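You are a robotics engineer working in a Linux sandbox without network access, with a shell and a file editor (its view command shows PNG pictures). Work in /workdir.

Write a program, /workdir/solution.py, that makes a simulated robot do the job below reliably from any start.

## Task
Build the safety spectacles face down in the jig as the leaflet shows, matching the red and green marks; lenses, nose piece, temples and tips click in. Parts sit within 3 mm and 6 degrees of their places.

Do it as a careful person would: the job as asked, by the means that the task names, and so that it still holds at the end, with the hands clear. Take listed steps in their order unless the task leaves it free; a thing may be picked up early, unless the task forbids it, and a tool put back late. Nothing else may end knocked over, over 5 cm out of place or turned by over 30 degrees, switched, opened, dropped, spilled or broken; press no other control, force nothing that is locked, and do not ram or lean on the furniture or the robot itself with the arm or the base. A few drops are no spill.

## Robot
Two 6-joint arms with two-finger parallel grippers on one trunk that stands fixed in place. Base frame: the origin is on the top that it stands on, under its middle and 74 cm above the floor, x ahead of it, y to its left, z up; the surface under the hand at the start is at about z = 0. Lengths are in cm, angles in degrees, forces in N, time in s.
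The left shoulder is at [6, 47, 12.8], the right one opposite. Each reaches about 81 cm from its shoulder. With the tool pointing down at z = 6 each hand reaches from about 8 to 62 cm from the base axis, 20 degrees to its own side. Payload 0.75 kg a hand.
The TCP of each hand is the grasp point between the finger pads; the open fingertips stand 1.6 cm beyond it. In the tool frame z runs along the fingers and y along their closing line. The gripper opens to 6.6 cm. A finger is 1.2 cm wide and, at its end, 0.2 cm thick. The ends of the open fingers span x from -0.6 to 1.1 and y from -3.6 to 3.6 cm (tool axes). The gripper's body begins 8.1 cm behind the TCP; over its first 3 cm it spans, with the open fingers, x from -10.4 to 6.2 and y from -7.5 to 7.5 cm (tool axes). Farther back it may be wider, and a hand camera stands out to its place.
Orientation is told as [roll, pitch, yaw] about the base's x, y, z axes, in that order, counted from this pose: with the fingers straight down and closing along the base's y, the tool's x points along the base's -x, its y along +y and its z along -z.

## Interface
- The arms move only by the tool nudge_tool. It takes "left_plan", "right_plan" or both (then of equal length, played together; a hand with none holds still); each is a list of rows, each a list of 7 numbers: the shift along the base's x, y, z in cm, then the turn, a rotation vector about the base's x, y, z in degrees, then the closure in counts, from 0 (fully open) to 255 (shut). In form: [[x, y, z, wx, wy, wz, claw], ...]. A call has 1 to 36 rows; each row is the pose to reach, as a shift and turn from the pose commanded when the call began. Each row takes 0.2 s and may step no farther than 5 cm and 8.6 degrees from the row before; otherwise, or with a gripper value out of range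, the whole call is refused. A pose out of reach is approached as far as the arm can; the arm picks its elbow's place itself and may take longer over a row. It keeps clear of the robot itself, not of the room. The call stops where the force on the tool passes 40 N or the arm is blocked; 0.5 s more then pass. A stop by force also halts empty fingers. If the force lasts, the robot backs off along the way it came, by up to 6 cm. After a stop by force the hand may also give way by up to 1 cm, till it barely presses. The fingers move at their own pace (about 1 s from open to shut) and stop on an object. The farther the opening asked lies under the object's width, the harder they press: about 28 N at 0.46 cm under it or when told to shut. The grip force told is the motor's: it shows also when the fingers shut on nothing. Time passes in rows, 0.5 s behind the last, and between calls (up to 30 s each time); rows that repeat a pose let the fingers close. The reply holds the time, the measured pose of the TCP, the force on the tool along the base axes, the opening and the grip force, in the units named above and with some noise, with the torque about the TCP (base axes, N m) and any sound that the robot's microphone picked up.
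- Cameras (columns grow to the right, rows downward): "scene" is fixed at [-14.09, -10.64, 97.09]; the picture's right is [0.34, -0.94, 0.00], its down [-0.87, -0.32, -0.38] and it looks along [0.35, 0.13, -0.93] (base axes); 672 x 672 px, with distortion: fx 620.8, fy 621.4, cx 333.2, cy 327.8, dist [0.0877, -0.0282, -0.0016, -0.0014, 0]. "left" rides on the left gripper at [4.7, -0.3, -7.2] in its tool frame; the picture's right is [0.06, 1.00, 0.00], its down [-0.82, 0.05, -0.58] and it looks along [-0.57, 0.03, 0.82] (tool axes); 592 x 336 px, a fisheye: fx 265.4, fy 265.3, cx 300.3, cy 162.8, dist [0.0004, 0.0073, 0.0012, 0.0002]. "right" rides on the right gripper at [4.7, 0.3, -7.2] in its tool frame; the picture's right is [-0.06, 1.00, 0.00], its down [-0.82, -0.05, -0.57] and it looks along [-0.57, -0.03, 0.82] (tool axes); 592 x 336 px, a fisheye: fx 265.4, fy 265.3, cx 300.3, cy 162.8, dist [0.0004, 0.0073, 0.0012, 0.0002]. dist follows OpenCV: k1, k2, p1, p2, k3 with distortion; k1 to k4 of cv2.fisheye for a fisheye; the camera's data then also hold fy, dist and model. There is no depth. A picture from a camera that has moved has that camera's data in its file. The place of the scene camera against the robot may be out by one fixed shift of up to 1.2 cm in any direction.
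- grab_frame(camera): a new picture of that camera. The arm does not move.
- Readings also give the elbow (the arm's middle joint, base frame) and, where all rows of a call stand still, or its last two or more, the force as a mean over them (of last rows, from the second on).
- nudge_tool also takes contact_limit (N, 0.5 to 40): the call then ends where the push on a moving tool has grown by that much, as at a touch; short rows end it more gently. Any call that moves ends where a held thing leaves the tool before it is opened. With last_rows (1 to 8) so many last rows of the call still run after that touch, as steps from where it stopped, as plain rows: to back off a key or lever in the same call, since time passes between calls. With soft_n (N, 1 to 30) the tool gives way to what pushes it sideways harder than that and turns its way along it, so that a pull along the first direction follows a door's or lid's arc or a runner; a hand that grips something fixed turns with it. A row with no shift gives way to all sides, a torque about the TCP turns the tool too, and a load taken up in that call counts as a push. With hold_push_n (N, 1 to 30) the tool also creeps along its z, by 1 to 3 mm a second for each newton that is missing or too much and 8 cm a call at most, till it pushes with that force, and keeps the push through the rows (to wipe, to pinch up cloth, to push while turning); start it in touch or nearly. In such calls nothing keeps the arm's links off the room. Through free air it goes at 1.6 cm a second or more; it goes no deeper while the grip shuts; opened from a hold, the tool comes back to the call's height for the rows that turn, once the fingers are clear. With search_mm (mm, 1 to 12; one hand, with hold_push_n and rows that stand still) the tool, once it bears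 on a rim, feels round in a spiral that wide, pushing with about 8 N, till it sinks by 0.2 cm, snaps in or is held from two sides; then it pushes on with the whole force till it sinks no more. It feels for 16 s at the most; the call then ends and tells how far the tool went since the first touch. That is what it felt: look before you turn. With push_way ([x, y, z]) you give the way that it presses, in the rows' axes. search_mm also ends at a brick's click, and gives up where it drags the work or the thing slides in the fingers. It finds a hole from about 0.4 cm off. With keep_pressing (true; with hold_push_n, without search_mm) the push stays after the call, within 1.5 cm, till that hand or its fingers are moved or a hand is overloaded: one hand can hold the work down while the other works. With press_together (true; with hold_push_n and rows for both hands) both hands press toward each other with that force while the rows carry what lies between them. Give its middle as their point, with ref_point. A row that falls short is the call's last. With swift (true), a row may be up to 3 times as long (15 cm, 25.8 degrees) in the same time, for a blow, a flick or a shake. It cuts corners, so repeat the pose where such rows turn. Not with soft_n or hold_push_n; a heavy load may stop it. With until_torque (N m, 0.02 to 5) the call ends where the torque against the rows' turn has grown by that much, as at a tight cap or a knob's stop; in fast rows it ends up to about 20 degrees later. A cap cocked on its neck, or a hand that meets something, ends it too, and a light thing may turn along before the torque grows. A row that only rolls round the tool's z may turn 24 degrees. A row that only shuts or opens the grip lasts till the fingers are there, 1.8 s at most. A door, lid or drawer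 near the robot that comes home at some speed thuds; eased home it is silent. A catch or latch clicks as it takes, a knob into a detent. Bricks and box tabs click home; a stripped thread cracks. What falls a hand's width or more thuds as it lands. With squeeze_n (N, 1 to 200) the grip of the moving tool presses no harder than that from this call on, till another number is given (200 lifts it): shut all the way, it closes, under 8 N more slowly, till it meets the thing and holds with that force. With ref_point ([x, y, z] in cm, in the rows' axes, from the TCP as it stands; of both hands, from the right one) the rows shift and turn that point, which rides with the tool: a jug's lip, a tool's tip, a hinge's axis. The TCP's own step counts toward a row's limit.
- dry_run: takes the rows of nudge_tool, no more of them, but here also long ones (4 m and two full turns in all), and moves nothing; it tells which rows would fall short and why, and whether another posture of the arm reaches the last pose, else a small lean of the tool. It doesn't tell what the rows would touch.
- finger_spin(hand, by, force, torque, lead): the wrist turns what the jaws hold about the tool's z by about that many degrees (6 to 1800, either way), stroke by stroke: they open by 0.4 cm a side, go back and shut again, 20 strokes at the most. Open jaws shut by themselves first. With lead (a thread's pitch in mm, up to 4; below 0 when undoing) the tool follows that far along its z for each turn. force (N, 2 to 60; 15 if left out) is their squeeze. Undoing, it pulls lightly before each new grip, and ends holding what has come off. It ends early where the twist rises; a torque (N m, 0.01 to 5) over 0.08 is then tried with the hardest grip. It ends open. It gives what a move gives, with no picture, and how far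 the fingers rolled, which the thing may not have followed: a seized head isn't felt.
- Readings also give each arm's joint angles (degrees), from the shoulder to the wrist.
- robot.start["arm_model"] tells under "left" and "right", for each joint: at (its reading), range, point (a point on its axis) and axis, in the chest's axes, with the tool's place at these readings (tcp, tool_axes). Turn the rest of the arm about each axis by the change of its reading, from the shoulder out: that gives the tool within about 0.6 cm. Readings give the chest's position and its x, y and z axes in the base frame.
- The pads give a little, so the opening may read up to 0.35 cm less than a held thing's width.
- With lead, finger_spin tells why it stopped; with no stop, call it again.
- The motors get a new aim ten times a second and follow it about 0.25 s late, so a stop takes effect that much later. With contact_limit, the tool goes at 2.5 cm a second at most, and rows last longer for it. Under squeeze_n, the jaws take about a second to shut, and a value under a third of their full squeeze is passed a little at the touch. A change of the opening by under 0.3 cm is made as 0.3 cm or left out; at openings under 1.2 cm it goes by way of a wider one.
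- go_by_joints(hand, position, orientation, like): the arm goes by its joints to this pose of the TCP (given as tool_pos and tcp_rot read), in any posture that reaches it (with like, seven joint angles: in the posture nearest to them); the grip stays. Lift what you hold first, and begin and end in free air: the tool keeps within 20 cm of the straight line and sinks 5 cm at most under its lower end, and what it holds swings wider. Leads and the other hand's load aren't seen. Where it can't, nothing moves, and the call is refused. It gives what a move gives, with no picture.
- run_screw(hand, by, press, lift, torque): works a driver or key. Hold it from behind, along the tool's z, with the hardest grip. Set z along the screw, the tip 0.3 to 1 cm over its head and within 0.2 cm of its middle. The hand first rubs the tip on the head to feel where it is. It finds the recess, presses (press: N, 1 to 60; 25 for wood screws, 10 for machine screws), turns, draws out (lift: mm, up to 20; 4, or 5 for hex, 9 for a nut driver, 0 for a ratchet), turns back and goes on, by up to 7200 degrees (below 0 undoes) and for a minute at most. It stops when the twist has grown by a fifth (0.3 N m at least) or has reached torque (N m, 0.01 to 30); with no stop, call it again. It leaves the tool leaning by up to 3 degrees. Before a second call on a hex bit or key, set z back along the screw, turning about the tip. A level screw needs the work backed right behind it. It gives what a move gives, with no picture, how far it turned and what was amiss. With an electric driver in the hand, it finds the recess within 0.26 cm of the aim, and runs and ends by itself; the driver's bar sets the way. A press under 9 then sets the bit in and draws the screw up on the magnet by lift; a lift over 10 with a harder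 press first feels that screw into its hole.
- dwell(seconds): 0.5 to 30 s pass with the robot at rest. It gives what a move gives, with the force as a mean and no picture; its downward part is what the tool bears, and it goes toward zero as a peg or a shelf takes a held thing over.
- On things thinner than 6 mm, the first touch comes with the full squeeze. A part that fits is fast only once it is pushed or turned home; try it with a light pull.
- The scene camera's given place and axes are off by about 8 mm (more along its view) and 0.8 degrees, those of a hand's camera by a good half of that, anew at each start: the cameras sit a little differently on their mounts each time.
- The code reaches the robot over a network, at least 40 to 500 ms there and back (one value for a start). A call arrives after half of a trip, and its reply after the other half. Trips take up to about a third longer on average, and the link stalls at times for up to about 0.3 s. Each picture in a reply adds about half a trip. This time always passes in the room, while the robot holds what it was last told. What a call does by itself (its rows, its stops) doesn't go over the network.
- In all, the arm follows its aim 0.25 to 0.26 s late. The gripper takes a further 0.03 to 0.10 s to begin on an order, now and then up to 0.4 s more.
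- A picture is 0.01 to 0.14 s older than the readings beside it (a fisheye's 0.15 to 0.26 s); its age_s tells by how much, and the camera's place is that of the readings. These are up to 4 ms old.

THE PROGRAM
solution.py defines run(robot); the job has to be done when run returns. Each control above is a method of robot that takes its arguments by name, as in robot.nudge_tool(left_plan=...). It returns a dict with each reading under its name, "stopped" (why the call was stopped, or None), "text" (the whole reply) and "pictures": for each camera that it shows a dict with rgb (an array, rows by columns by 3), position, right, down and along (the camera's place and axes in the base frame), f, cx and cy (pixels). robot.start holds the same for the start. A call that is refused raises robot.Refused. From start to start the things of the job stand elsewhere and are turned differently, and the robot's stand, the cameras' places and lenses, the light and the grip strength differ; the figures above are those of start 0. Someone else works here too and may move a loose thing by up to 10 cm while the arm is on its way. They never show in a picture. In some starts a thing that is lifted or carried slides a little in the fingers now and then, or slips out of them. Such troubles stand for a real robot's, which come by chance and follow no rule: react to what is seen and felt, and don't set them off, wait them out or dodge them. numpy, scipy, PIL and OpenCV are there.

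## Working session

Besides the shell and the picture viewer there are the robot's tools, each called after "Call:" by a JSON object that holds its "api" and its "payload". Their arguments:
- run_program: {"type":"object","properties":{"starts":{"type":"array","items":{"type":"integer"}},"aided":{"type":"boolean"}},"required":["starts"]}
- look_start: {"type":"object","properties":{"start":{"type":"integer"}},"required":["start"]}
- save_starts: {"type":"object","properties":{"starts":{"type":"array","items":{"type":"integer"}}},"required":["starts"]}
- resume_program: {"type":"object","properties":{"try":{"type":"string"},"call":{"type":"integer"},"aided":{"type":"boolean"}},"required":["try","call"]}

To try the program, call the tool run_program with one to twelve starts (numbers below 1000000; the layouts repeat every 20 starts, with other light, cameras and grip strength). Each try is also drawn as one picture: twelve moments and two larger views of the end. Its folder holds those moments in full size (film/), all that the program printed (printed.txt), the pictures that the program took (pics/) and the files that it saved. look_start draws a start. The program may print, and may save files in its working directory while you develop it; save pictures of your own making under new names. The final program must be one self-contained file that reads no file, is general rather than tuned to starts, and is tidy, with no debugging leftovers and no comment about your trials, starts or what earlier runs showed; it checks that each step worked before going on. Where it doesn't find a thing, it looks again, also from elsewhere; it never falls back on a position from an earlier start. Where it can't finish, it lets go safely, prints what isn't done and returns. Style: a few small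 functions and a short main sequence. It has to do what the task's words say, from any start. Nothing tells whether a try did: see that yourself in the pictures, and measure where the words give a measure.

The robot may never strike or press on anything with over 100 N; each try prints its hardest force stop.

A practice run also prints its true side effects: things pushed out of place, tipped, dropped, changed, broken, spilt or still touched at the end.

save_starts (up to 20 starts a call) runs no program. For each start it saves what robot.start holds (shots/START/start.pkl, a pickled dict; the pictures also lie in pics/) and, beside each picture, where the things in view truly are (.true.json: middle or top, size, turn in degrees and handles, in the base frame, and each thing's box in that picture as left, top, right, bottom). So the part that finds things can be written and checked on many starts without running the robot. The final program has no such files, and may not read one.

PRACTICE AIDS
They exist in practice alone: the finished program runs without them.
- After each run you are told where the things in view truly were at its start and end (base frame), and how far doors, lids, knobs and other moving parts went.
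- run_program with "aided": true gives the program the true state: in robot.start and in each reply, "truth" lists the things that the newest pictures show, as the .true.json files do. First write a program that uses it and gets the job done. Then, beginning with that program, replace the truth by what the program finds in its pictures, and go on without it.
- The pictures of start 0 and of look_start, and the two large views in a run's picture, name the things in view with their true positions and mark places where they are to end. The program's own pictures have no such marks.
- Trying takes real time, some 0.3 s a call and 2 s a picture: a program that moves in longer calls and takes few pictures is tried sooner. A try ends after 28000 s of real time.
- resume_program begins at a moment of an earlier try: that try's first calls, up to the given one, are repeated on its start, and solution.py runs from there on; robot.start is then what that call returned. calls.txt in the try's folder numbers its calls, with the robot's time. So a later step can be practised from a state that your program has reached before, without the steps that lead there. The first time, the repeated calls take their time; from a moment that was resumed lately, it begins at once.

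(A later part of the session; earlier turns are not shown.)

```bash
cd /workdir; cat src/1_math.py src/4_world.py; cat dev/dbg.py; cat dev/mk.sh dev/sum.sh dev/seg.sh
```

```text
"""Builds the safety spectacles in the jig.

Solid models of the bench, the parts and the fingers are laid on the edges in the hand cameras' pictures.
One Kalman filter holds their poses together with the arms' joint offsets and the cameras' mounts, and the
hands are steered by it. Lengths are in cm; poses are 4x4 matrices in the base frame unless said otherwise.
"""
from collections import namedtuple
from itertools import islice, product

import cv2
import numpy as np
from scipy.linalg import expm
from scipy.ndimage import binary_dilation, binary_erosion, binary_opening
from scipy.spatial import ConvexHull
from scipy.spatial.distance import cdist
from scipy.spatial.transform import Rotation
from scipy.stats.qmc import Halton


class Trouble(Exception):
    """A step did not work."""


def expect(holds, otherwise):
    if not holds:
        raise Trouble(otherwise)


# ---------------------------------------------------------------- poses

def pose(place=(0, 0, 0), turn=(0, 0, 0)):
    """A pose from a place and roll, pitch and yaw in degrees."""
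    T = np.eye(4)
    T[:3, :3] = Rotation.from_euler('xyz', turn, degrees=True).as_matrix()
    T[:3, 3] = place
    return T


def pose_from_axes(place, axes):
    T = pose(place)
    T[:3, :3] = Rotation.from_matrix(np.transpose(axes)).as_matrix()
    return T


inv = np.linalg.inv
DOWN = pose(turn=(0, 180, 0))  # the tool's axes with the fingers straight down


def raised(T, height):
    return pose((0, 0, height)) @ T


def apply(T, points):
    return np.asarray(points, float) @ T[:3, :3].T + T[:3, 3]


def screw(twist):
    """The motion along a twist (shift, turn in radians)."""
    x, y, z, a, b, c = twist
    return expm(np.array([[0, -c, b, x], [c, 0, -a, y], [-b, a, 0, z], [0, 0, 0, 0]]))


def adjoint(T):
    R = T[:3, :3]
    return np.block([[R, np.cross(T[:3, 3], R.T).T], [np.zeros((3, 3)), R]])


def gap(goal, T):
    """The shift and the rotation vector in degrees that take T to the goal."""
    return np.r_[goal[:3, 3] - T[:3, 3], Rotation.from_matrix(goal[:3, :3] @ T[:3, :3].T).as_rotvec(degrees=True)]


def lean(direction):
    """Degrees from straight up."""
    return np.degrees(np.arctan2(norm(direction[:2]), direction[2]))


def norm(v):
    return np.linalg.norm(v, axis=-1)


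# ---------------------------------------------------------------- where things are

class Body:
    """Something with a pose T; its error is a twist in the base frame, held at `slot` in the world's state."""

    def __init__(self, world, name, T, shape=None):
        self.name, self.T, self.shape = name, T, shape
        self.slot = slice(len(world.cov), len(world.cov) + 6)
        self.base = None  # what it rides on
        self.tracked = True  # whether pictures are searched for its edges
        self.match = None  # the share of its edges that the last picture bore out
        world.cov = np.pad(world.cov, (0, 6))
        world.bodies.append(self)

    def correct(self, twist):
        self.T = screw(twist) @ self.T

    def solids(self):
        return [(self.shape, self.T)] if self.shape else []


class World:
    def __init__(self, reading):
        self.reading, self.bodies, self.cov = reading, [], np.zeros((0, 0))
        self.random = np.random.default_rng(0)
        self.clicked = False  # whether a click has been heard since work on the present part began

    def riders(self, body):
        """The body and all that moves with it."""
        return [body] + [r for b in self.bodies if b.base is body for r in self.riders(b)]

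    def put(self, body, base, T):
        """Starts the body anew at pose T, as well known as its base."""
        body.base, body.T = base, T
        self.cov[body.slot] = self.cov[base.slot]
        self.cov[:, body.slot] = self.cov[:, base.slot]
        return body

    def loosen(self, body, shift, turn, about=None):
        """Admits that the body may have moved by about so much (cm, degrees) in the frame `about`, or its own."""
        spread = np.r_[np.broadcast_to(shift, 3), np.radians(np.broadcast_to(turn, 3))]
        effect = np.zeros((len(self.cov), 6))
        for rider in self.riders(body):
            effect[rider.slot] = adjoint(body.T if about is None else about) * spread
        self.cov += effect @ effect.T

    def move(self, body, step, cause=None, effect=None):
        """Moves the body and its riders; `effect` tells how the error of `cause` shows in that step."""
        change = np.eye(len(self.cov))
        for rider in self.riders(body):
            rider.T = step @ rider.T
            change[rider.slot, rider.slot] = adjoint(step)
            if cause:
                change[rider.slot, cause.slot] = effect
        self.cov = change @ self.cov @ change.T

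    def scene(self):
        return [solid for body in self.bodies for solid in body.solids()]

    def obstacles(self, *but):
        apart = [rider for body in but for rider in self.riders(body)]
        return Bulk([solid for body in self.bodies if body not in apart for solid in body.solids()])

    def sight(self, view, camera, body):
        """The body's visible edge samples, with how they move in the picture with the state; None if too few."""
        parts = [(apply(T, edges[0]), *edges[1:]) for shape, T in body.solids()
                 for edges in [view.edges(shape, T, self.scene(), camera.T)]]
        if sum(len(p[0]) for p in parts) < 8:
            return None
        points, across, change, weight = map(np.concatenate, zip(*parts))
        to_camera = inv(camera.T)
        pixels = view.project(apply(to_camera, points))
        pull = np.array([((view.project(apply(to_camera, points + d)) - pixels) * across).sum(1)
                         for d in np.eye(3) * 1e-4]).T * 1e4
        slope = np.zeros((len(points), len(self.cov)))
        slope[:, body.slot] = np.c_[pull, np.cross(points, pull)]
        slope[:, camera.slot] -= slope[:, body.slot]
        return points, pixels, across, change, weight, slope

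    def spread(self, slope):
        """How many pixels the less certain samples may be off."""
        return np.percentile(np.einsum('ni,ni->n', slope @ self.cov, slope), 80) ** .5

    def posterior(self, slope, weight):
        return np.linalg.solve(np.eye(len(self.cov)) + self.cov @ (slope.T * weight) @ slope, self.cov)

    def correct(self, errors):
        for body in self.bodies:
            body.correct(errors[body.slot])

    def search(self, view, camera, body):
        """Draws poses for a body whose place in the picture is too uncertain to follow its edges, and heeds the best."""
        points, pixels, across, change, weight, slope = self.sight(view, camera, body)
        few = self.random.permutation(len(points))[:150]
        pick = np.eye(len(self.cov))[body.slot] - np.eye(len(self.cov))[camera.slot]
        prior = pick @ self.cov @ pick.T
        middle, blur = points.mean(0), np.clip(self.spread(slope) / 4, 2, 8)
        twists = self.random.multivariate_normal(np.zeros(6), prior * 1.5, 4000, check_valid='ignore')
        for _ in range(4):
            turns = Rotation.from_rotvec(twists[:, 3:]).as_matrix()
            moved = (points[few] - middle) @ turns.transpose(0, 2, 1) + (
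                middle + twists[:, :3] + np.cross(twists[:, 3:], middle))[:, None]
            score = view.contrast(view.project(apply(inv(camera.T), moved)), across[few], change[few], blur)
            best = twists[np.argsort(-score)[:25]]
            scatter = .3 * np.cov(best.T) + prior * (blur / self.spread(slope) / 2) ** 2
            twists = np.repeat(best, 40, 0) + self.random.multivariate_normal(np.zeros(6), scatter, 1000, check_valid='ignore')
            blur = max(2, blur * .65)
        weight = np.full(len(points), 2 / len(points))
        self.cov = self.posterior(slope, weight)
        self.correct(self.cov @ (slope.T * weight) @ slope[:, body.slot] @ best[0])

    def fit(self, view, camera, bodies):
        """Corrects all poses by how the edges of these bodies lie in the picture."""
        for body in bodies:
            body.match = None
        for body in bodies:
            sight = self.sight(view, camera, body)
            if sight and self.spread(sight[-1]) > 5:
                self.search(view, camera, body)
        total, reach = np.zeros(len(self.cov)), {}
        for narrowing in (1, .6, .3, 0):
            rows = []
            for body in bodies:
                if sight := self.sight(view, camera, body):
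                    _, pixels, across, change, weight, slope = sight
                    wide = max(2, narrowing * reach.setdefault(body, np.clip(2 + 2.5 * self.spread(slope), 3, 12)))
                    miss, clear = view.locate(pixels, across, change, wide)
                    body.match = np.average((abs(miss) < 1) & (clear > 0), weights=weight)
                    belief = 1 if narrowing else np.clip((body.match - .4) / .3, 0, 1)
                    rows.append((slope, miss, weight * clear * belief, np.full(len(miss), wide / 4)))
            if not rows:
                return
            slope, miss, weight, scale = map(np.concatenate, zip(*rows))
            step = np.zeros(len(total))
            for softening in (3, 1.5, 1):
                trust = weight / (1 + ((miss - slope @ step) / scale / softening) ** 2)
                cov = self.posterior(slope, trust)
                step = cov @ (slope.T * trust) @ (miss + slope @ total) - total
            self.correct(step)
            total += step
        self.cov = (cov + cov.T) / 2

    def remember(self):
        return self.cov.copy(), [dict(vars(body)) for body in self.bodies]

    def recall(self, memory):
        self.cov = memory[0].copy()
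        for body, state in zip(self.bodies, memory[1]):
            vars(body).update(state)

    def observe(self, view, camera, bodies, doubts):
        """Fits the picture. Where a body in doubt is not borne out, it tries again with that body loosened."""
        before = self.remember()
        self.fit(view, camera, bodies)
        for body, looseness in doubts:
            if body.match is not None and body.match < .72:
                first, match = self.remember(), body.match
                self.recall(before)
                self.loosen(body, *looseness)
                loosened = self.remember()
                self.fit(view, camera, bodies)
                if (body.match or 0) > max(.65, match + .15):
                    before = loosened
                else:
                    self.recall(first)


import pickle as _pk, time as _tm, traceback as _tb
np.set_printoptions(precision=2, suppress=True, linewidth=200)
SNAPS = []; CALLS = []; VERBOSE = True; LOG = []; MARKS = {}; TRUTH = {}; CELL = [None]; NOW = [0, 0.]; STATE = None; ONLY = None
SEEN = []; HIST = []
def true_of(p):
    key = p.name.split()[-1]; est = apply(p.T, (p.model.wire.min(0) + p.model.wire.max(0)) / 2)
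    c = [t for t in SEEN if key in t['name'] and (key not in ('lens', 'temple') or t['name'].startswith(p.colour))]
    if not c: return None
    t = min(c, key=lambda t: norm(np.array(t['centre']) - est)); return est - t['centre'], t
def terr(p):
    a = true_of(p)
    if a is None: return '(unseen)'
    b = true_of(p.home) if isinstance(p.home, Part) else None
    return '(err %s tilt %s yaw %s z %s)' % (a[0] - (b[0] if b else 0), a[1].get('tilt'), a[1]['yaw'], a[1]['centre'][2])
def log(*a): LOG.append('%4d %5.0f ' % tuple(NOW) + ' '.join(map(str, a)))
def short(n): return ''.join(x[:3] for x in n.split() if x not in ('side', 'ear'))
def world_state(w): return dict(cov=w.cov.copy(), bodies={b.name: (None if b.T is None else b.T.copy(), getattr(b, 'base', None) and b.base.name, getattr(b, 'angles', None), getattr(b, 'width', None), b.match, b.shape is not None) for b in w.bodies})
def rel(a, b):
    T = inv(a.T if hasattr(a, 'T') and not isinstance(a, np.ndarray) else a) @ (b if isinstance(b, np.ndarray) else b.T)
    return np.r_[T[:3, 3], Rotation.from_matrix(T[:3, :3]).as_euler('xyz', degrees=True)]
_vinit = View.__init__
def vinit(s, p): _vinit(s, p); s.pic = p
View.__init__ = vinit
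def snapping(f):
    def g(w, view, camera, bodies, *a):
        if getattr(w, 'inner', 0): return f(w, view, camera, bodies, *a)
        before = world_state(w); t = _tm.process_time(); w.inner = 1
        try: f(w, view, camera, bodies, *a)
        finally: w.inner = 0
        pic = dict(view.pic); pic['rgb'] = cv2.imencode('.jpg', np.asarray(pic['rgb'], np.uint8), [1, 97, cv2.IMWRITE_JPEG_SAMPLING_FACTOR, cv2.IMWRITE_JPEG_SAMPLING_FACTOR_444])[1]
        SNAPS.append((pic, camera.name, [b.name for b in bodies], before, world_state(w)))
        watch = [d[0] for d in (a[0] if a else [])]
        moved = ''.join(' |%s moved %s' % (short(b.name), rel(inv(before['bodies'][camera.name][0]) @ before['bodies'][b.name][0], inv(camera.T) @ b.T)) for b in dict.fromkeys(watch))
        log('   look', len(SNAPS) - 1, camera.name[:1], '%.1fs' % (_tm.process_time() - t), ' '.join('%s:%.2f' % (short(b.name), b.match) for b in bodies if b.match is not None and (b.match < .6 or b.name in ('bench', 'frame') or b in watch or len(bodies) < 3)), moved)
    return g
World.fit = snapping(World.fit); World.observe = snapping(World.observe)
class Counted:
    def __init__(s, robot, start=None): s.robot, s.Refused = robot, robot.Refused; s.start = start or robot.start
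    def __getattr__(s, k):
        def call(**kw):
            r = getattr(s.robot, k)(**kw); NOW[0] += 1; NOW[1] = r.get('time_s', NOW[1])
            CALLS.append((NOW[0], k, kw, {a: b for a, b in r.items() if a not in ('pictures', 'text', 'truth')}, {n: [p[x] for x in ('position', 'right', 'down', 'along')] for n, p in (r.get('pictures') or {}).items()}))
            for t in r.get('truth') or []: TRUTH[t['name']] = t
            if r.get('truth'): SEEN[:] = r['truth']; HIST.append((NOW[0], r['truth']))
            if r.get('heard') or r.get('stopped'): log('   !!', r.get('heard'), r.get('stopped'))
            if 'search_mm' in kw: log('   search', [l for l in r['text'].split('\n') if not l.startswith(('left', 'right', 'chest', 'time', 'truth'))][:3])
            return r
        return call
def mark(c, name):
    extra = {b.name: {k: v for k, v in vars(b).items() if isinstance(v, (np.ndarray, int, float, str, bool, np.floating, np.integer, np.bool_)) and k != 'slot'} for b in c.world.bodies}
    MARKS[name] = (NOW[0], world_state(c.world), extra); log('MARK', name)
def restore(w, st):
    D = {b.name: b for b in w.bodies}; w.cov = st['cov'].copy()
    for n, (T, base, ang, width, match, known) in st['bodies'].items():
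        b = D[n]; b.T = None if T is None else T.copy(); b.base = D.get(base); b.match = match
        if hasattr(b, 'model'): b.shape = b.model if known else None
        if n == 'leaflet': b.shape = (b.shape or leaflet_shape()) if known else None; b.tracked = False
        if ang is not None: b.angles = ang
        if width is not None: b.width = width
    return D
def state_of(a):
    out = []
    for x in a:
        if isinstance(x, Part): out += [short(x.name), rel(x.seat(), x), terr(x)]
        elif isinstance(x, Hand): out += [x.side[0], 'w%.2f' % x.width] + ([rel(x.load()[0].seat(), x.load()[0])] if x.load() and not any(isinstance(y, Part) for y in a) else [])
    return out
def gtext(r): return '%s %s w%.2f open %.1f %s' % (r.hand.side, 'direct' if r.slide else 'STAGE', r.pinch.width, r.opening, rel(np.eye(4), r.T @ pose(PAD) @ DOWN).round(1))
def traced(f, entry=False):
    def g(*a, **k):
        t = _tm.process_time()
        try: r = f(*a, **k)
        except Trouble as e: log(' ', f.__name__, 'TROUBLE', e); raise
        show = (r.hand.side, 'direct' if r.slide else 'STAGE', 'w', r.pinch.width, 'open %.1f' % r.opening, rel(np.eye(4), r.T @ pose(PAD) @ DOWN), '%.1fs' % (_tm.process_time() - t)) if isinstance(r, Grip) else [(rel(np.eye(4), x[0]), '%.2f' % x[1]) for x in r[:1]] if f.__name__ == 'recognise' else (r,) if isinstance(r, (bool, np.bool_)) else ()
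        log(' ', f.__name__, *show, *state_of(a), *([np.array(a[-1])] if f.__name__ in ('examine',) else []), *(['inhand', rel(a[1].T @ a[1].grip.T, a[1].grip.hand), 'grip', gtext(a[1].grip)] if f.__name__ == 'take' else []))
        return r
    return g
for _n in 'take hover lay thread plug press set_down recognise leave recover'.split():
    if _n in globals(): globals()[_n] = traced(globals()[_n])
Cell.examine = traced(Cell.examine)
_face = Cell.face
def face(c, hand, target, *a):
    r = _face(c, hand, target, *a); s = hand.camera.T[:3, 3] - target
    log('  face', hand.side[0], r, 'far %.0f az %.0f el %.0f' % (norm(s), np.degrees(np.arctan2(s[1], s[0])), 90 - lean(s))); return r
Cell.face = face
TRACE = []
_sink = Hand.sink
def sink(s, body, goal, *a, **k):
    n = NOW[0]; _sink(s, body, goal, *a, **k); TRACE.append((n, NOW[0], goal, body.T.copy(), a, k))
    log('    sink', NOW[0] - n, 'off', body.T[:3, 3] - goal[:3, 3], 'F', s.force.round(0), 'lead', s.lead)
Hand.sink = sink
_go = Hand.go
def go(s, goal, within=.4, *a, **k):
    n = NOW[0]; r = _go(s, goal, within, *a, **k)
    if np.min(within) < .15 or not r: log('   go', r, NOW[0] - n, rel(goal @ pose(PAD), s.T @ pose(PAD)), s.force.round(0))
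    return r
Hand.go = go
DROP = {}; FAILS = {}; GIVE_UP = [99]
_play = Hand.play
def play(s, rows, **k):
    load = s.load(); name = load and short(load[0].name)
    if name and name in DROP and load[0].grip.slide and s.claw == 255 and np.any(rows):
        plan = DROP[name]
        if plan < 1 and len(rows) > 8 or plan >= 1 and (load[0].near_seat(1, load[0].kind.mouth + plan, 20)):
            del DROP[name]
            if plan < 1: _play(s, rows[:int(len(rows) * plan) + 1], **k)
            log('DROP', name, load[0].T[:3, 3] - CELL[0].bench.T[:3, 3])
            s.claw = int(np.clip(255 * (1 - (s.width + 1.2) / FULL_WIDTH), 0, 255)); _play(s, [np.zeros(6)] * 6); raise Trouble('dropped on purpose')
    return _play(s, rows, **k)
Hand.play = play
_done = Part.done
Part.done = lambda p: _done(p) or any(FAILS.get(q, 0) >= GIVE_UP[0] for q in (p, *p.supports()))
_mount = mount
def mount(c, part):
    CELL[0] = c; name = short(part.name)
    if ONLY and name not in ONLY: raise SystemExit
    mark(c, name + str(sum(k.startswith(name) for k in MARKS)))
    try: _mount(c, part)
    except Trouble as e: log('TROUBLE', part.name, e); FAILS[part] = FAILS.get(part, 0) + 1 + 2 * ('nowhere' in str(e)); raise
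    finally: log('END', short(part.name), _done(part), rel(part.seat(), part), terr(part), 'frame', rel(c.frame.seat(), c.frame), terr(c.frame))
_recover = recover
def recover(c, part):
    _recover(c, part)
    if FAILS.get(part, 0) >= GIVE_UP[0] and part.base in c.hands: set_down(c, part)
_settle = Cell.settle
def settle(c):
    if not STATE: return _settle(c)
    n, st, extra = RESUME[1]; D = restore(c.world, st); NOW[0] = n
    for name, b in D.items(): vars(b).update(extra[name])
Cell.settle = settle
_run = run
def run(robot):
    global RESUME
    if STATE:
        import base64, zlib
        RESUME = _pk.loads(zlib.decompress(base64.b64decode(STATE)))
    robot = Counted(robot, STATE and RESUME[0])
    if 'plan_drops' in globals(): plan_drops(robot.start)
    try: _run(robot)
    except SystemExit: pass
    except Exception: log(_tb.format_exc()); raise
    finally:
        if CELL[0]:
            for p in CELL[0].parts: log('FINAL', short(p.name), _done(p), rel(p.seat(), p))
        open('log.txt', 'w').write('\n'.join(LOG) + '\n')
        _pk.dump((dict(robot.start), SNAPS), open('snaps.pkl', 'wb')); _pk.dump(CALLS, open('calls.pkl', 'wb')); _pk.dump(MARKS, open('marks.pkl', 'wb')); _pk.dump(TRACE, open('trace.pkl', 'wb')); _pk.dump(HIST, open('truth.pkl', 'wb'))
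cd /workdir; cat src/*.py dev/dbg.py "$@" > solution.py; python -c "import ast;ast.parse(open('solution.py').read())"
for d in $(ls -d /workdir/runs/$1_* | sort -t t -k3 -n); do echo "$(basename $d): $(awk '$3=="hover"{h++} $3=="search"{s++} $3=="press"{p++} $3=="DROP"{d="D"} /left the tool/&&$3=="!!"{d="S"} $3=="END"{printf "%s%s%s%s%s%s@%s ", $4, ($5=="True"?"+":"-"), (h>1?h:""), (s?"s"s:""), (p>1?"p"p:""), d, $2; h=s=p=0; d=""}' $d/log.txt)"; done
# seg.sh RUN FROM TO : log between two marks, without plain far looks
awk -v a="$2" -v b="$3" '$3=="MARK"&&$4==a{p=1} $3=="MARK"&&$4==b{p=0} p' /workdir/runs/$1/log.txt | grep -v -E "${4:-far 2[789]|far 3}" | cut -c1-${5:-200}
```

```bash
cd /workdir; sh dev/mk.sh; cat dev/x5.py; cat dev/pk.py; ls runs | tail -30
```

```text
def pecks(cell, part, n, r):
    cell.world.clicked = False; mark(cell, short(part.name) + 'p')
    for _ in range(4):
        try:
            if not part.shape: cell.find(part)
            take(cell, part)
            if part.grip.slide: break
            set_down(cell, part)
        except Trouble: recover(cell, part)
    hand, mouth = part.base, part.kind.mouth
    cell.use(hand).travel(carried(part, (0, 0, mouth + 2.7)))
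    helpers = cell.helpers(hand, part.seat((0, 0, mouth + .5))[:3, 3])
    for k in range(n):
        aside = r.uniform(-.17, .17, 2) * (k > 0)
        hover(cell, part, aside, helpers); a = rel(part.seat(), part)
        check_load(cell, part, helpers); b = rel(part.seat(), part); rows = []
        _pl = hand.play
        def pl(*x, **kw): _pl(*x, **kw); rows.append([*rel(part.seat(), part)[:3], *hand.force, hand.lead[2]])
        hand.play = pl
        hand.sink(part, part.seat((*(b[:2] if k % 2 else aside), mouth - .3)), .12, 5.5, .65)
        del hand.play
        ok = part.height() < mouth - .17
        radial = part.T[:2, 3] - hand.shoulder[:2]
        PECKS.append(dict(part=short(part.name), side=hand.side, pinch=part.grip.pinch.width, aside=aside, a=a, b=b, rows=np.array(rows), ok=ok, radial=radial / norm(radial), tool=hand.T[:3, 2].copy(), helpers=len(helpers), k=k))
        log('PECK', ok, aside, a[:3], b[:3], rel(part.seat(), part)[:3], terr(part))
        hand.relax(); cell.nudged()
        if cell.world.clicked: leave(cell, part, helpers); part.clicked = True; return
        back_out(cell, part)
    for _ in range(2):
        if not part.done() and not attempt(cell, mount, part): attempt(cell, recover, part)
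PECKS = []
def _run(robot):
    cell = Cell(robot); cell.settle(); CELL[0] = cell; r = np.random.default_rng(int(abs(robot.start['left_tool_pos'][0] * 1e4)))
    try:
        for _ in range(4):
            if not cell.frame.done() and not attempt(cell, mount, cell.frame): attempt(cell, recover, cell.frame)
        for part, n in zip(cell.parts[3:6], (10, 14, 14)):
            try: pecks(cell, part, n, r)
            except Trouble as e:
                print(part.name, e); attempt(cell, recover, part)
                if part.base in cell.hands: attempt(cell, set_down, part)
    finally: _pk.dump(PECKS, open('pecks.pkl', 'wb'))
import glob,pickle,sys,numpy as np
np.set_printoptions(precision=2,suppress=True,linewidth=200)
for d in sorted(glob.glob('/workdir/runs/034_*')):
    P=pickle.load(open(d+'/pecks.pkl','rb'))
    for part in ('nospie','gretem','redtem'):
        Q=[p for p in P if p['part']==part]
        if not Q: continue
        print(d[-2:],part,Q[0]['side'][0],Q[0]['pinch'],'rad',Q[0]['radial'],'tool',Q[0]['tool'],'h',Q[0]['helpers'],'look shift sd',np.std([p['b'][:3]-p['a'][:3] for p in Q],0),'mean',np.mean([p['b'][:3]-p['a'][:3] for p in Q],0))
        mouth=.52 if part=='nospie' else .82
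        def touch(p):
            R=np.vstack([p['b'][:3],p['rows'][:,:3]]); k=np.nonzero(R[:,2]<mouth+.1)[0]
            if not len(k) or k[0]==0: return R[-1 if not len(k) else 0,:2]
            k=k[0]; f=(R[k-1,2]-mouth-.1)/(R[k-1,2]-R[k,2]); return R[k-1,:2]*(1-f)+R[k,:2]*f
        for ok in (1,0): print('   ','in ' if ok else 'out',' '.join('%+3.0f,%+3.0f%s'%(*touch(p)*100,'' if ok else '(%.0f)'%((p['rows'][-1,2]-mouth)*100)) for p in Q if p['ok']==ok))
031_start32
031_start35
031_start39
031_start40
032_start41
032_start43
032_start45
032_start46
032_start47
032_start48
032_start51
032_start52
032_start54
032_start56
032_start57
032_start58
033_start45
033_start46
033_start47
033_start48
033_start52
033_start56
033_start57
033_start58
034_start43
034_start46
034_start52
034_start56
034_start57
034_start58
```

```bash
cd /workdir; export OMP_NUM_THREADS=1 OPENBLAS_NUM_THREADS=1; sed -i "s/Q=\[p for p in P if p\['part'\]==part\]/Q=[p for p in P if p['part']==part and len(p['rows'])]/" dev/pk.py; python dev/pk.py; sh dev/sum.sh 033; sh dev/sum.sh 032; sh dev/sum.sh 031
```

```text
43 nospie r 1.52 rad [0.47 0.88] tool [ 0.21  0.02 -0.98] h 1 look shift sd [0.01 0.01 0.02] mean [ 0.01  0.   -0.01]
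    in   -6,+11  +2, -5  +8, +4 -17,-15  +1, +2
    out  +4,-15(-1) +25, +7(8) -21, -9(10) +17,-12(11)  -3,+19(16)
43 gretem r 0.39 rad [0.53 0.85] tool [ 0.58  0.02 -0.81] h 1 look shift sd [0.02 0.03 0.02] mean [ 0. -0. -0.]
    in   +2,-12  +6, +2  +9, -8  -1, -4 -17, -2  -9, +6 -11, +1 -11, +2  +7, -3 -24, +8
    out  +3, +5(-3) +17,-20(-2) -17, +8(-4) +13,+24(-2)
43 redtem r 0.88 rad [0.43 0.9 ] tool [-0.02  0.58 -0.82] h 1 look shift sd [0.02 0.02 0.02] mean [ 0.01  0.   -0.01]
    in   -9, +2 +14,+11  +7,+12 -17,-23 -16, +8  -7, +1 -13, -2
    out +26, +7(-5) -24,-12(0)  -3, -9(-5)  -9,+26(-4) -19,+15(-3) +14,+11(-4)  -7,+19(-5)
46 nospie r 1.52 rad [0.38 0.93] tool [ 0.16 -0.02 -0.99] h 1 look shift sd [0.01 0.02 0.02] mean [-0.01 -0.    0.  ]
    in   -5, -1 +10, -2  -6, +1  -9, -7
    out  +9, -0(13) +19, -8(7) +14, -6(8) +21, -9(12) -16, +4(8)  -2,+13(10)
46 gretem r 0.39 rad [0.44 0.9 ] tool [ 0.59 -0.01 -0.81] h 1 look shift sd [0.02 0.02 0.02] mean [-0.   -0.    0.01]
    in   +2, -8  -8, +8 -10, -7  -1, -0 +11,+14  +4,+14  -8,-15  -1, -2  -9, +6
    out -16, +1(-2) -18, -5(-0) -13,+17(3) +19,+16(-5)  +5, +6(-3)
46 redtem r 0.88 rad [0.33 0.94] tool [ 0.02  0.57 -0.82] h 1 look shift sd [0.02 0.02 0.02] mean [ 0.   -0.01 -0.  ]
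    in   +4, +4  +3, -7  -8, +7
    out  +6, +4(-2)  -9, +5(-4) +10, -3(-0)  -6,+29(-3)  +2, +4(-4) +16, -6(-2) +15,+20(-3) -18,-14(-2)  -4,-25(-2)  -5,-15(-14) +12,-18(-2)
52 nospie l 1.52 rad [ 0.33 -0.94] tool [ 0.41  0.02 -0.91] h 1 look shift sd [0.01 0.02 0.02] mean [-0.  0. -0.]
    in   +3, +5  +2, -2  +9, +0  -0, +9
    out +15,+15(10) -12,+14(11)  -2, -7(-1) +15, -9(8) +12,-25(12)  -9,-14(11)
52 gretem r 0.88 rad [0.35 0.94] tool [ 0.02  0.55 -0.83] h 1 look shift sd [0.02 0.05 0.02] mean [0.01 0.   0.  ]
    in  +13,-14  -3, -2  -9, +2  -3, -8 -10, +6  -1, -5  +4, +5
    out  +9, +3(-4) +11,+14(-9)  -3, -1(-10)  -7,-20(-6) +19, +3(-6)  +9,-14(-3) -13,+12(-0)
52 redtem r 0.88 rad [0.27 0.96] tool [ 0.    0.62 -0.78] h 1 look shift sd [0.03 0.03 0.02] mean [-0.01 -0.01  0.  ]
    in   -5,+18  -0, -7  -4, -2  -1,+10  -5, +2 -14,+12
    out +18, +9(-1) -20, +9(-2) +29, +5(-3)  +8,-13(-4) -28, +7(-5)  +3,-21(-7) +14,-11(-5) +11, -1(-3)
56 nospie l 1.52 rad [ 0.46 -0.89] tool [-0.24 -0.03 -0.97] h 1 look shift sd [0.04 0.02 0.12] mean [0.01 0.   0.06]
    in   +1, -6  +7, +1  +5,-11  +5,+12
    out -10, +2(-4) +14,-10(8) -10, +5(14) +15,+12(11)  -6,-17(9)  +8,-11(-1)
56 gretem r 0.39 rad [0.38 0.93] tool [ 0.56 -0.07 -0.82] h 1 look shift sd [0.03 0.02 0.02] mean [-0.03 -0.   -0.02]
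    in   -5,+10  -9, -1  -7, -5 -15, +4 -10, -8  +3, -8
    out -17,-14(-3)  -8,-17(1)  -6, +7(3)  +0, +0(-5) -17, +8(-2) -16,-16(-3) -10,+11(0) -12, -5(-2)
56 redtem r 0.88 rad [0.32 0.95] tool [ 0.03  0.58 -0.82] h 1 look shift sd [0.02 0.04 0.05] mean [-0.    0.01  0.01]
    in  -17, -9  -5, +9  -5, +9  -0, -6  -6,+11
    out -16,+28(-3) +19,+12(-1) +18, -1(-1)  +6,-13(-4)  +1, -3(1)  +7, +6(3)
57 nospie l 1.52 rad [ 0.54 -0.84] tool [ 0.19 -0.01 -0.98] h 1 look shift sd [0.01 0.01 0.02] mean [ 0. -0.  0.]
    in   -2, +4  -5, +6  +5, +4 -12, -7
    out -14,+16(11)  +1, +7(3) +18, +3(7)  +8,-10(5)  -9,-18(9) -13,-15(8)
57 gretem r 0.39 rad [0.48 0.87] tool [ 0.6   0.01 -0.8 ] h 1 look shift sd [0.02 0.01 0.02] mean [ 0.  0. -0.]
    in   +7, +2  -6, +7  -5, +1  -1, +7
    out  -4, -5(0) +11, +6(-4)  -7, -8(-3) +13,-19(-5) +25, +1(-2)  +6,-15(-2)  +2, +7(-4)  -8, +8(-6) +11,-16(-1)  -1,+33(-1)
57 redtem r 0.88 rad [0.39 0.92] tool [ 0.    0.57 -0.82] h 1 look shift sd [0.02 0.01 0.02] mean [-0.    0.    0.01]
    in   +6, -2 -16,-16  -2, -1  -8, -5 -12,-26  +4,-10
    out +14, -1(-1) -21, +3(-3)  -7, -9(1) +16,+10(0)  +9,-17(-2)  +0,-18(-5)  -5,+24(-5)  +6,+23(-3)
58 nospie r 1.52 rad [0.39 0.92] tool [ 0.09 -0.   -1.  ] h 1 look shift sd [0.01 0.01 0.07] mean [-0.01 -0.01  0.  ]
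    in   -2,-10
    out  -1, +3(-3)  -4,+17(8)  -6,+15(9) -20,-24(9) -19,+11(12)  -4,+10(7) -17, -7(9)  +0,+13(10) +12, -4(10)
58 gretem r 0.39 rad [0.45 0.9 ] tool [ 0.58  0.09 -0.81] h 1 look shift sd [0.02 0.02 0.01] mean [ 0.   -0.01  0.01]
    in   +3,-18  +2, -2  -7, -4  +5, -8 +11, -5  +4,-10
    out  +3, +5(-1) -24, -7(0)  +0, +4(-1)  +5, +6(-10)  -8,+18(-0)  -6,+17(-1)  -3, +8(-2) +23,-21(-14)
58 redtem r 0.88 rad [0.35 0.93] tool [ 0.02  0.59 -0.8 ] h 1 look shift sd [0.02 0.02 0.02] mean [-0.   -0.02 -0.  ]
    in   -7, +2  -5, +3 +16,+14  -8, +7  -3, -0  -5, +4  +2,-20
    out +19, +1(-2)  -7, -9(-3) -11, -3(-6)  -2,+15(-7) -15, +5(-4) -18, -1(-1)  +9, +4(-4)
033_start45: fra+@109 redlen+@270 grelen-@323 grelen-D@376 grelen+@503 nospie+@627 gretem+s1@739 redtem+@831 greshi+@952 redshi+@1063 redtip+@1173 gretip+@1282 
033_start46: fra+@117 redlen-D@199 redlen+@358 grelen+@544 nospie-@706 nospie+@827 gretem+@938 redtem+s1@1073 greshi+@1198 redshi+@1320 redtip+@1478 gretip+@1592 
033_start47: fra+@135 redlen-D@216 redlen-@321 redlen+@493 grelen+@664 nospie-@798 nospie+@933 gretem+s1@1056 redtem+s1@1187 greshi+@1365 redshi+@1472 redtip+@1629 gretip+@1764 
033_start48: fra+@133 redlen+@307 grelen+@484 nospie+@647 gretem+@770 redtem+@872 greshi+@1021 redshi+2@1190 redtip+@1321 gretip+@1443 
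033_start52: fra+@131 redlen-D@203 redlen+@361 grelen+@524 nospie+@689 gretem+s1@809 redtem+2s2@1014 greshi+@1149 redshi+@1272 redtip+@1414 gretip+@1533 
033_start56: fra+@128 redlen+@295 grelen+@452 nospie+3s2@721 gretem+2s1@882 redtem+@1032 greshi+@1209 redshi+@1358 redtip+@1492 gretip+2@1662 
033_start57: fra+@129 redlen+@298 grelen+@456 nospie+s1@588 gretem+2s2@755 redtem+s1@907 greshi+@1032 redshi+2@1199 redtip+@1353 gretip+@1481 
033_start58: fra+@132 redlen-D@210 redlen+@366 grelen+@524 nospie+s1@682 gretem+s1@790 redtem-2s1@939 redtem-@979 redtem-@1088 redtem-@1148 redtem-@1236 redtem-@1293 redtem-@1340 redtem-@1418 greshi+@1524 gretip+@1649 
032_start41: fra+@120 redlen-@213 redlen+2@363 grelen+@559 nospie+@754 redtem+s1@898 gretem+@1038 greshi+@1177 redshi+@1315 redtip+@1476 gretip+2@1648 
032_start43: fra+@87 redlen+@242 grelen+@382 nospie+s1@545 gretem+s1@642 redtem+@752 greshi+@866 redshi+3@1055 redtip+@1165 gretip+@1274 
032_start45: fra+2@108 redlen+@275 grelen-D@330 grelen+2@484 nospie-8s8@959 nospie-8s8@1312 nospie-8s8@1654 nospie-8s8@2004 nospie-8s8@2391 nospie-8s8@2739 gretem+@2864 redtem-8s1@3114 redtem-8@3294 redtem-8s2@3514 redtem-8@3732 redtem-8s1@3954 redtem-8s1@4164 fra-@4223 fra-@4403 fra+@4540 greshi+@4640 gretip+5@4840 
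032_start46: fra+@111 redlen-D@202 redlen-@266 redlen-@266 redlen-@288 redlen-@311 redlen-@399 redlen-@461 grelen+@663 nospie-@845 nospie-@845 nospie-@845 nospie-@845 nospie-@845 nospie-@845 gretem-@900 gretem-@900 gretem-@900 gretem-@900 gretem-@900 gretem-@900 redtem-@932 redtem-@949 redtem-@966 redtem-@983 redtem-@1000 redtem-@1019 
032_start47: fra+@102 redlen-D@185 redlen+@339 grelen+@510 nospie-@615 nospie-@633 nospie-@652 nospie-@671 nospie-@696 nospie-@716 gretem+@841 redtem+@984 greshi+@1119 redshi+@1251 redtip+7@1624 gretip+@1752 
032_start48: fra+@103 redlen+@290 grelen+@460 nospie-@553 nospie+@657 gretem+@756 redtem+s1@856 greshi-@918 greshi+@1052 redshi-@1096 redshi+@1197 redtip-@1257 redtip-@1278 redtip+@1378 gretip-@1425 gretip+2@1556 
032_start51: fra+@94 redlen+2@263 grelen-D@322 grelen-@406 grelen-@467 grelen-@565 grelen+@707 nospie+s1@872 gretem+@986 redtem+s1@1110 greshi+2@1281 redshi+@1412 redtip+@1549 gretip+@1653 
032_start52: fra-S@69 fra+@105 redlen-D@170 redlen-@222 redlen-@251 redlen-@278 redlen-@307 redlen-@334 grelen-@387 grelen+2@541 nospie+@721 gretem-8s8@1242 gretem-8s8@1697 gretem-8s8@2177 gretem-8s8@2650 gretem-8s8@3120 gretem-8s8@3558 redtem+s1@3713 redshi+@3841 redtip+@3985 
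032_start54: fra-S@45 fra+@158 redlen-D@232 redlen+@371 grelen+@522 nospie+s1@661 gretem+@745 redtem+s1@834 greshi+@950 redshi+2@1083 redtip+@1211 gretip+2@1334 
032_start56: fra+@108 redlen+4@368 grelen+@543 nospie-8s8@1116 nospie-8s2@1623 nospie-8s1@2130 nospie-8s2@2623 nospie-8s1@3138 nospie-8s3@3648 fra-@3717 fra+@3849 gretem+s1@3950 redtem+@4097 greshi+@4238 redshi+3@4419 redtip-@4471 redtip+@4588 gretip+7@4964 
032_start57: fra+@97 redlen+@259 grelen+@425 nospie+@559 gretem+s1@683 redtem-8s5@1250 redtem-@1300 fra-@1320 fra-@1407 fra-@1436 fra-@1462 fra-@1466 fra+@1590 redtem-@1662 redtem-@1662 redtem-8s4@2249 redtem-8s5@2694 redtem-8s4@3108 greshi+@3273 gretip+2@3418 
032_start58: fra+@95 redlen-D@168 redlen-@340 redlen-@360 redlen-@383 redlen-@402 redlen-@421 grelen-@545 grelen-@680 nospie+s1@820 gretem+s1@928 redtem+@1070 greshi+@1199 redshi+@1329 redtip+3@1555 gretip+2@1698 
031_start21: fra+@90 redlen-D@151 redlen-@257 redlen-@365 grelen-@490 grelen-@613 nospie-D@792 nospie+@894 gretem+s1@990 redtem+@1115 greshi+@1222 redshi+2@1364 redtip-D@1432 redtip-3@1615 redtip-S@1622 redtip-8@2065 redtip-8@2418 fra-@2479 fra-@2694 fra-@2884 
031_start22: fra+@104 redlen+@280 grelen-S@336 grelen-@504 grelen-@665 nospie+s1@787 gretem+@889 redtem+@988 greshi+@1125 redshi-@1148 redshi-D@1238 redshi-@1305 redshi-@1353 redshi-@1417 redtip-D@1508 redtip+2@1678 gretip-D@1752 gretip-@1834 gretip-@1854 gretip-@1935 gretip-@2004 gretip-@2038 
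031_start23: fra+@109 redlen+5@401 grelen+@560 nospie-@675 nospie-@747 nospie-@762 nospie-@904 nospie+@1026 gretem+s1@1148 redtem+s1@1279 greshi-D@1341 greshi+@1451 redshi+@1586 redtip-D@1650 redtip-@1768 redtip+2@1931 gretip-D@1988 gretip+@2153 
031_start24: fra+@89 redlen+@286 grelen-8@552 grelen+@653 nospie-@754 nospie+s1@882 gretem-D@934 gretem-@1210 gretem-@1467 redtem+@1551 redshi+@1657 redtip-D@1710 fra+@1737 redtip-@1785 redtip-@1801 redtip-@1847 redtip-@1868 
031_start25: fra+@88 redlen+2@261 grelen+@387 nospie+s1@533 gretem+s1@627 redtem+@725 greshi-D@780 greshi-S@865 greshi-@1240 greshi-@2039 redshi+@2135 redtip-D@2234 redtip-@2308 redtip-@2362 redtip-@2439 redtip+4@2614 gretip-D@2691 gretip-@2745 gretip-@2856 gretip+2@2998 
031_start26: fra+@114 redlen+@296 grelen-D@358 grelen-@533 grelen-@704 nospie-@825 nospie-@916 nospie+@1033 gretem-D@1105 gretem+s1@1193 redtem+s1@1332 greshi+@1462 redshi+2@1640 redtip+@1805 gretip-D@1902 gretip+@2084 
031_start27: fra+@85 redlen+@250 grelen+@386 nospie-@595 nospie-@848 gretem+@937 redtem+s1@1049 greshi+@1165 redshi-D@1213 redshi-@1292 redshi-@1299 redshi-@1511 redshi-@1511 redtip+3@1683 gretip-D@1726 gretip-@1813 gretip+3@1975 
031_start28: fra+@131 redlen+@316 grelen+@478 nospie+@636 gretem+s1@742 redtem-D@809 redtem-@1099 redtem-@1371 greshi-D@1419 greshi+@1597 gretip-D@1646 gretip-@1694 gretip-@1713 gretip-@1818 gretip+@1971 
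031_start32: fra-D@49 fra+@161 redlen+@320 grelen+@475 nospie+s1@717 gretem+@844 redtem-D@892 redtem-@1100 redtem-@1306 greshi+@1438 gretip+@1556 
031_start35: fra+2@119 redlen+@262 grelen+@389 nospie+s1@526 gretem+s1@631 redtem-D@680 redtem-@889 redtem-@1081 greshi+@1193 gretip+@1297 
031_start39: fra+@107 redlen-S@177 redlen-@246 redlen+@349 grelen+@516 nospie+s1@658 gretem-D@707 gretem-@803 gretem-@863 gretem-@926 gretem-@1001 redtem+s1@1082 redshi+@1207 redtip-D@1273 redtip-@1393 redtip-@1455 redtip-@1504 redtip-@1610 redtip-@1615 redtip+5@1871 
031_start40: fra+@104 redlen+2@308 grelen+2@486 nospie+s1@634 gretem+@754 redtem-D@812 redtem-@871 redtem-@906 redtem-@982 redtem-@1060 greshi+@1188 gretip+@1327 
```

```bash
cd /workdir; cat dev/ins.py; export OMP_NUM_THREADS=1 OPENBLAS_NUM_THREADS=1; python dev/ins.py 033 tem 2>&1 | cut -c1-220 | head -70
```

```text
# ins.py runs-glob part-regex : every plug attempt
import glob,re,sys,numpy as np
def arr(s): return np.array(s.split(),float)
for d in sorted(glob.glob('/workdir/runs/'+sys.argv[1]+'_*')):
    L=open(d+'/log.txt').read().split('\n'); g=''
    for i,l in enumerate(L):
        w=l.split()
        if len(w)<4: continue
        if w[2]=='take' and 'grip' in w: k=w.index('grip'); g=w[k+1][0]+' '+w[k+3]+' p%+.0f y%+.0f'%tuple(arr(re.findall(r'\[([^\]]*)\]',l)[-1])[4:])
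        if w[2]=='hover' and re.search(sys.argv[2],w[3]):
            a=[arr(x) for x in re.findall(r'\[([^\]]*)\]',l)]; s='%s %s %s | hov %+.2f %+.2f %.2f'%(d.split('start')[1],w[3],g,*a[0][:3])
            if len(a)>1: s+=' err %+.2f %+.2f %+.2f'%tuple(a[1])
            j=i+1
            while j<len(L) and L[j].split()[2] not in('plug','thread','lay','hover','END'):
                x=L[j].split()
                if x[2]=='sink': b=[arr(y) for y in re.findall(r'\[([^\]]*)\]',L[j])]; s+=' | s%s %+.2f %+.2f %.2f F%.0f'%(x[3],*b[0],b[1][2])
                if x[2]=='search': s+=' | SRCH '+(re.findall(r'touch: \[([^\]]*)\]',L[j]) or ['?'])[0].replace(',','')
                if x[2]=='!!': s+=' !'+x[3][:5]
                j+=1
            if 'tilt' in L[j]: s+=' > tilt '+re.search(r'tilt (\d+)',L[j])[1]
            print(s)
45 gretem r w0.88 p-35 y+90 | hov -0.08 -0.07 1.08 err +0.03 -0.06 +0.02 | s3 -0.04 +0.10 0.64 F2 !snap | SRCH -0.17 -0.12 -0.82 | s0 -0.00 +0.24 0.48 F2 > tilt 3
45 redtem r w0.88 p-35 y+90 | hov +0.02 +0.05 1.10 err -0.10 -0.06 +0.04 | s6 +0.01 -0.05 -0.10 F3 !snap | s4 -0.01 +0.11 0.52 F14 > tilt 3
46 gretem r w0.39 p-35 y-0 | hov +0.02 +0.01 1.09 err -0.09 -0.03 +0.04 | s6 +0.03 -0.04 -0.06 F2 !snap | s4 +0.08 +0.07 0.55 F14 > tilt 2
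46 redtem r w0.88 p-35 y+90 | hov -0.03 -0.02 1.07 err +0.08 -0.02 +0.01 | s4 +0.10 +0.13 0.35 F6 !snap | SRCH -0.15 0.16 -0.78 > tilt 5
47 gretem r w0.39 p-35 y+0 | hov +0.00 -0.02 1.03 err +0.07 -0.07 +0.07 | s5 +0.03 -0.04 0.26 F1 !snap | SRCH 0.02 0.04 -0.09 | s0 +0.19 +0.08 0.50 F3 > tilt 2
47 redtem r w0.88 p-35 y+90 | hov -0.08 -0.06 0.94 err -0.09 -0.03 -0.02 | s3 -0.09 -0.04 0.47 F1 !snap | SRCH -0.01 0.09 -0.12 | s0 +0.01 +0.29 0.51 F-1 > tilt 2
48 gretem r w0.39 p-35 y-0 | hov -0.01 +0.01 1.07 err -0.08 -0.10 -0.00 | s6 +0.01 -0.03 -0.06 F2 !snap | s4 +0.08 +0.04 0.52 F14 > tilt 0
48 redtem r w0.39 p-35 y+0 | hov +0.06 -0.06 1.09 err +0.14 +0.01 +0.04 | s6 -0.03 +0.00 -0.10 F2 !snap | s4 +0.02 +0.02 0.49 F12 > tilt 1
52 gretem r w0.88 p-35 y+90 | hov -0.02 -0.01 1.09 err +0.07 -0.01 +0.12 | s3 -0.01 +0.03 0.59 F1 !snap | SRCH 0.04 -0.01 -0.09 | s0 +0.10 +0.13 0.59 F0 > tilt 0
52 redtem r w0.88 p-40 y+90 | hov -0.12 +0.00 1.08 err -0.03 -0.07 +0.03 | s4 +0.16 +0.13 0.43 F1 !None | SRCH -0.12 -0.2 -0.6 | s25 +0.10 +0.28 0.72 F31 > tilt 12
52 redtem r w0.88 p-40 y+90 | hov -0.03 -0.08 1.00 err +0.02 -0.22 +0.04 | s3 +0.06 +0.09 0.39 F6 !snap | SRCH -0.08 0.04 -0.13 > tilt 4
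56 gretem r w0.39 p-35 y+0 | hov -0.03 -0.04 1.01 err -0.04 -0.07 +0.05 | s4 +0.12 +0.12 0.41 F6 !None | SRCH 0.17 0.4 -0.53 > tilt 2
56 gretem r w0.39 p-35 y+0 | hov +0.02 -0.17 1.09 err +0.04 -0.11 +0.03 | s7 +0.08 +0.11 0.01 F2 !snap | s3 +0.06 +0.10 0.50 F7 > tilt 1
56 redtem r w0.88 p-35 y+90 | hov +0.09 -0.05 1.07 err +0.12 -0.02 +0.01 | s7 -0.05 -0.01 0.01 F2 !snap | s5 +0.04 +0.05 0.51 F11 > tilt 1
57 gretem r w0.39 p-35 y-0 | hov -0.00 +0.03 0.98 err -0.00 -0.01 +0.12 | s3 +0.06 +0.25 0.41 F9 !None | SRCH -0.11 0.46 -0.51 > tilt 1
57 gretem r w0.39 p-35 y-0 | hov -0.00 -0.04 1.03 err -0.03 -0.11 +0.07 | s4 +0.02 +0.13 0.39 F6 !snap | SRCH -0.06 -0.17 -0.82 | s0 +0.06 +0.01 0.48 F6 > tilt 1
57 redtem r w0.88 p-35 y+90 | hov +0.04 -0.02 1.08 err +0.04 -0.02 +0.21 | s5 +0.05 +0.01 0.30 F3 !snap | SRCH 0.05 0.16 -0.08 | s0 +0.06 +0.21 0.65 F2 > tilt 2
58 gretem r w0.39 p-35 y+0 | hov -0.01 -0.01 1.08 err +0.14 -0.06 +0.01 | s4 +0.10 +0.16 0.39 F6 !snap | SRCH -0.22 -0.29 -0.84 | s0 +0.08 +0.06 0.48 F2 > tilt 1
58 redtem r w0.88 p-35 y+90 | hov -0.08 -0.05 1.05 err +0.08 -0.02 -0.01 | s3 +0.05 +0.03 0.63 F2 | SRCH -0.03 0.35 -0.1 > tilt 10
```

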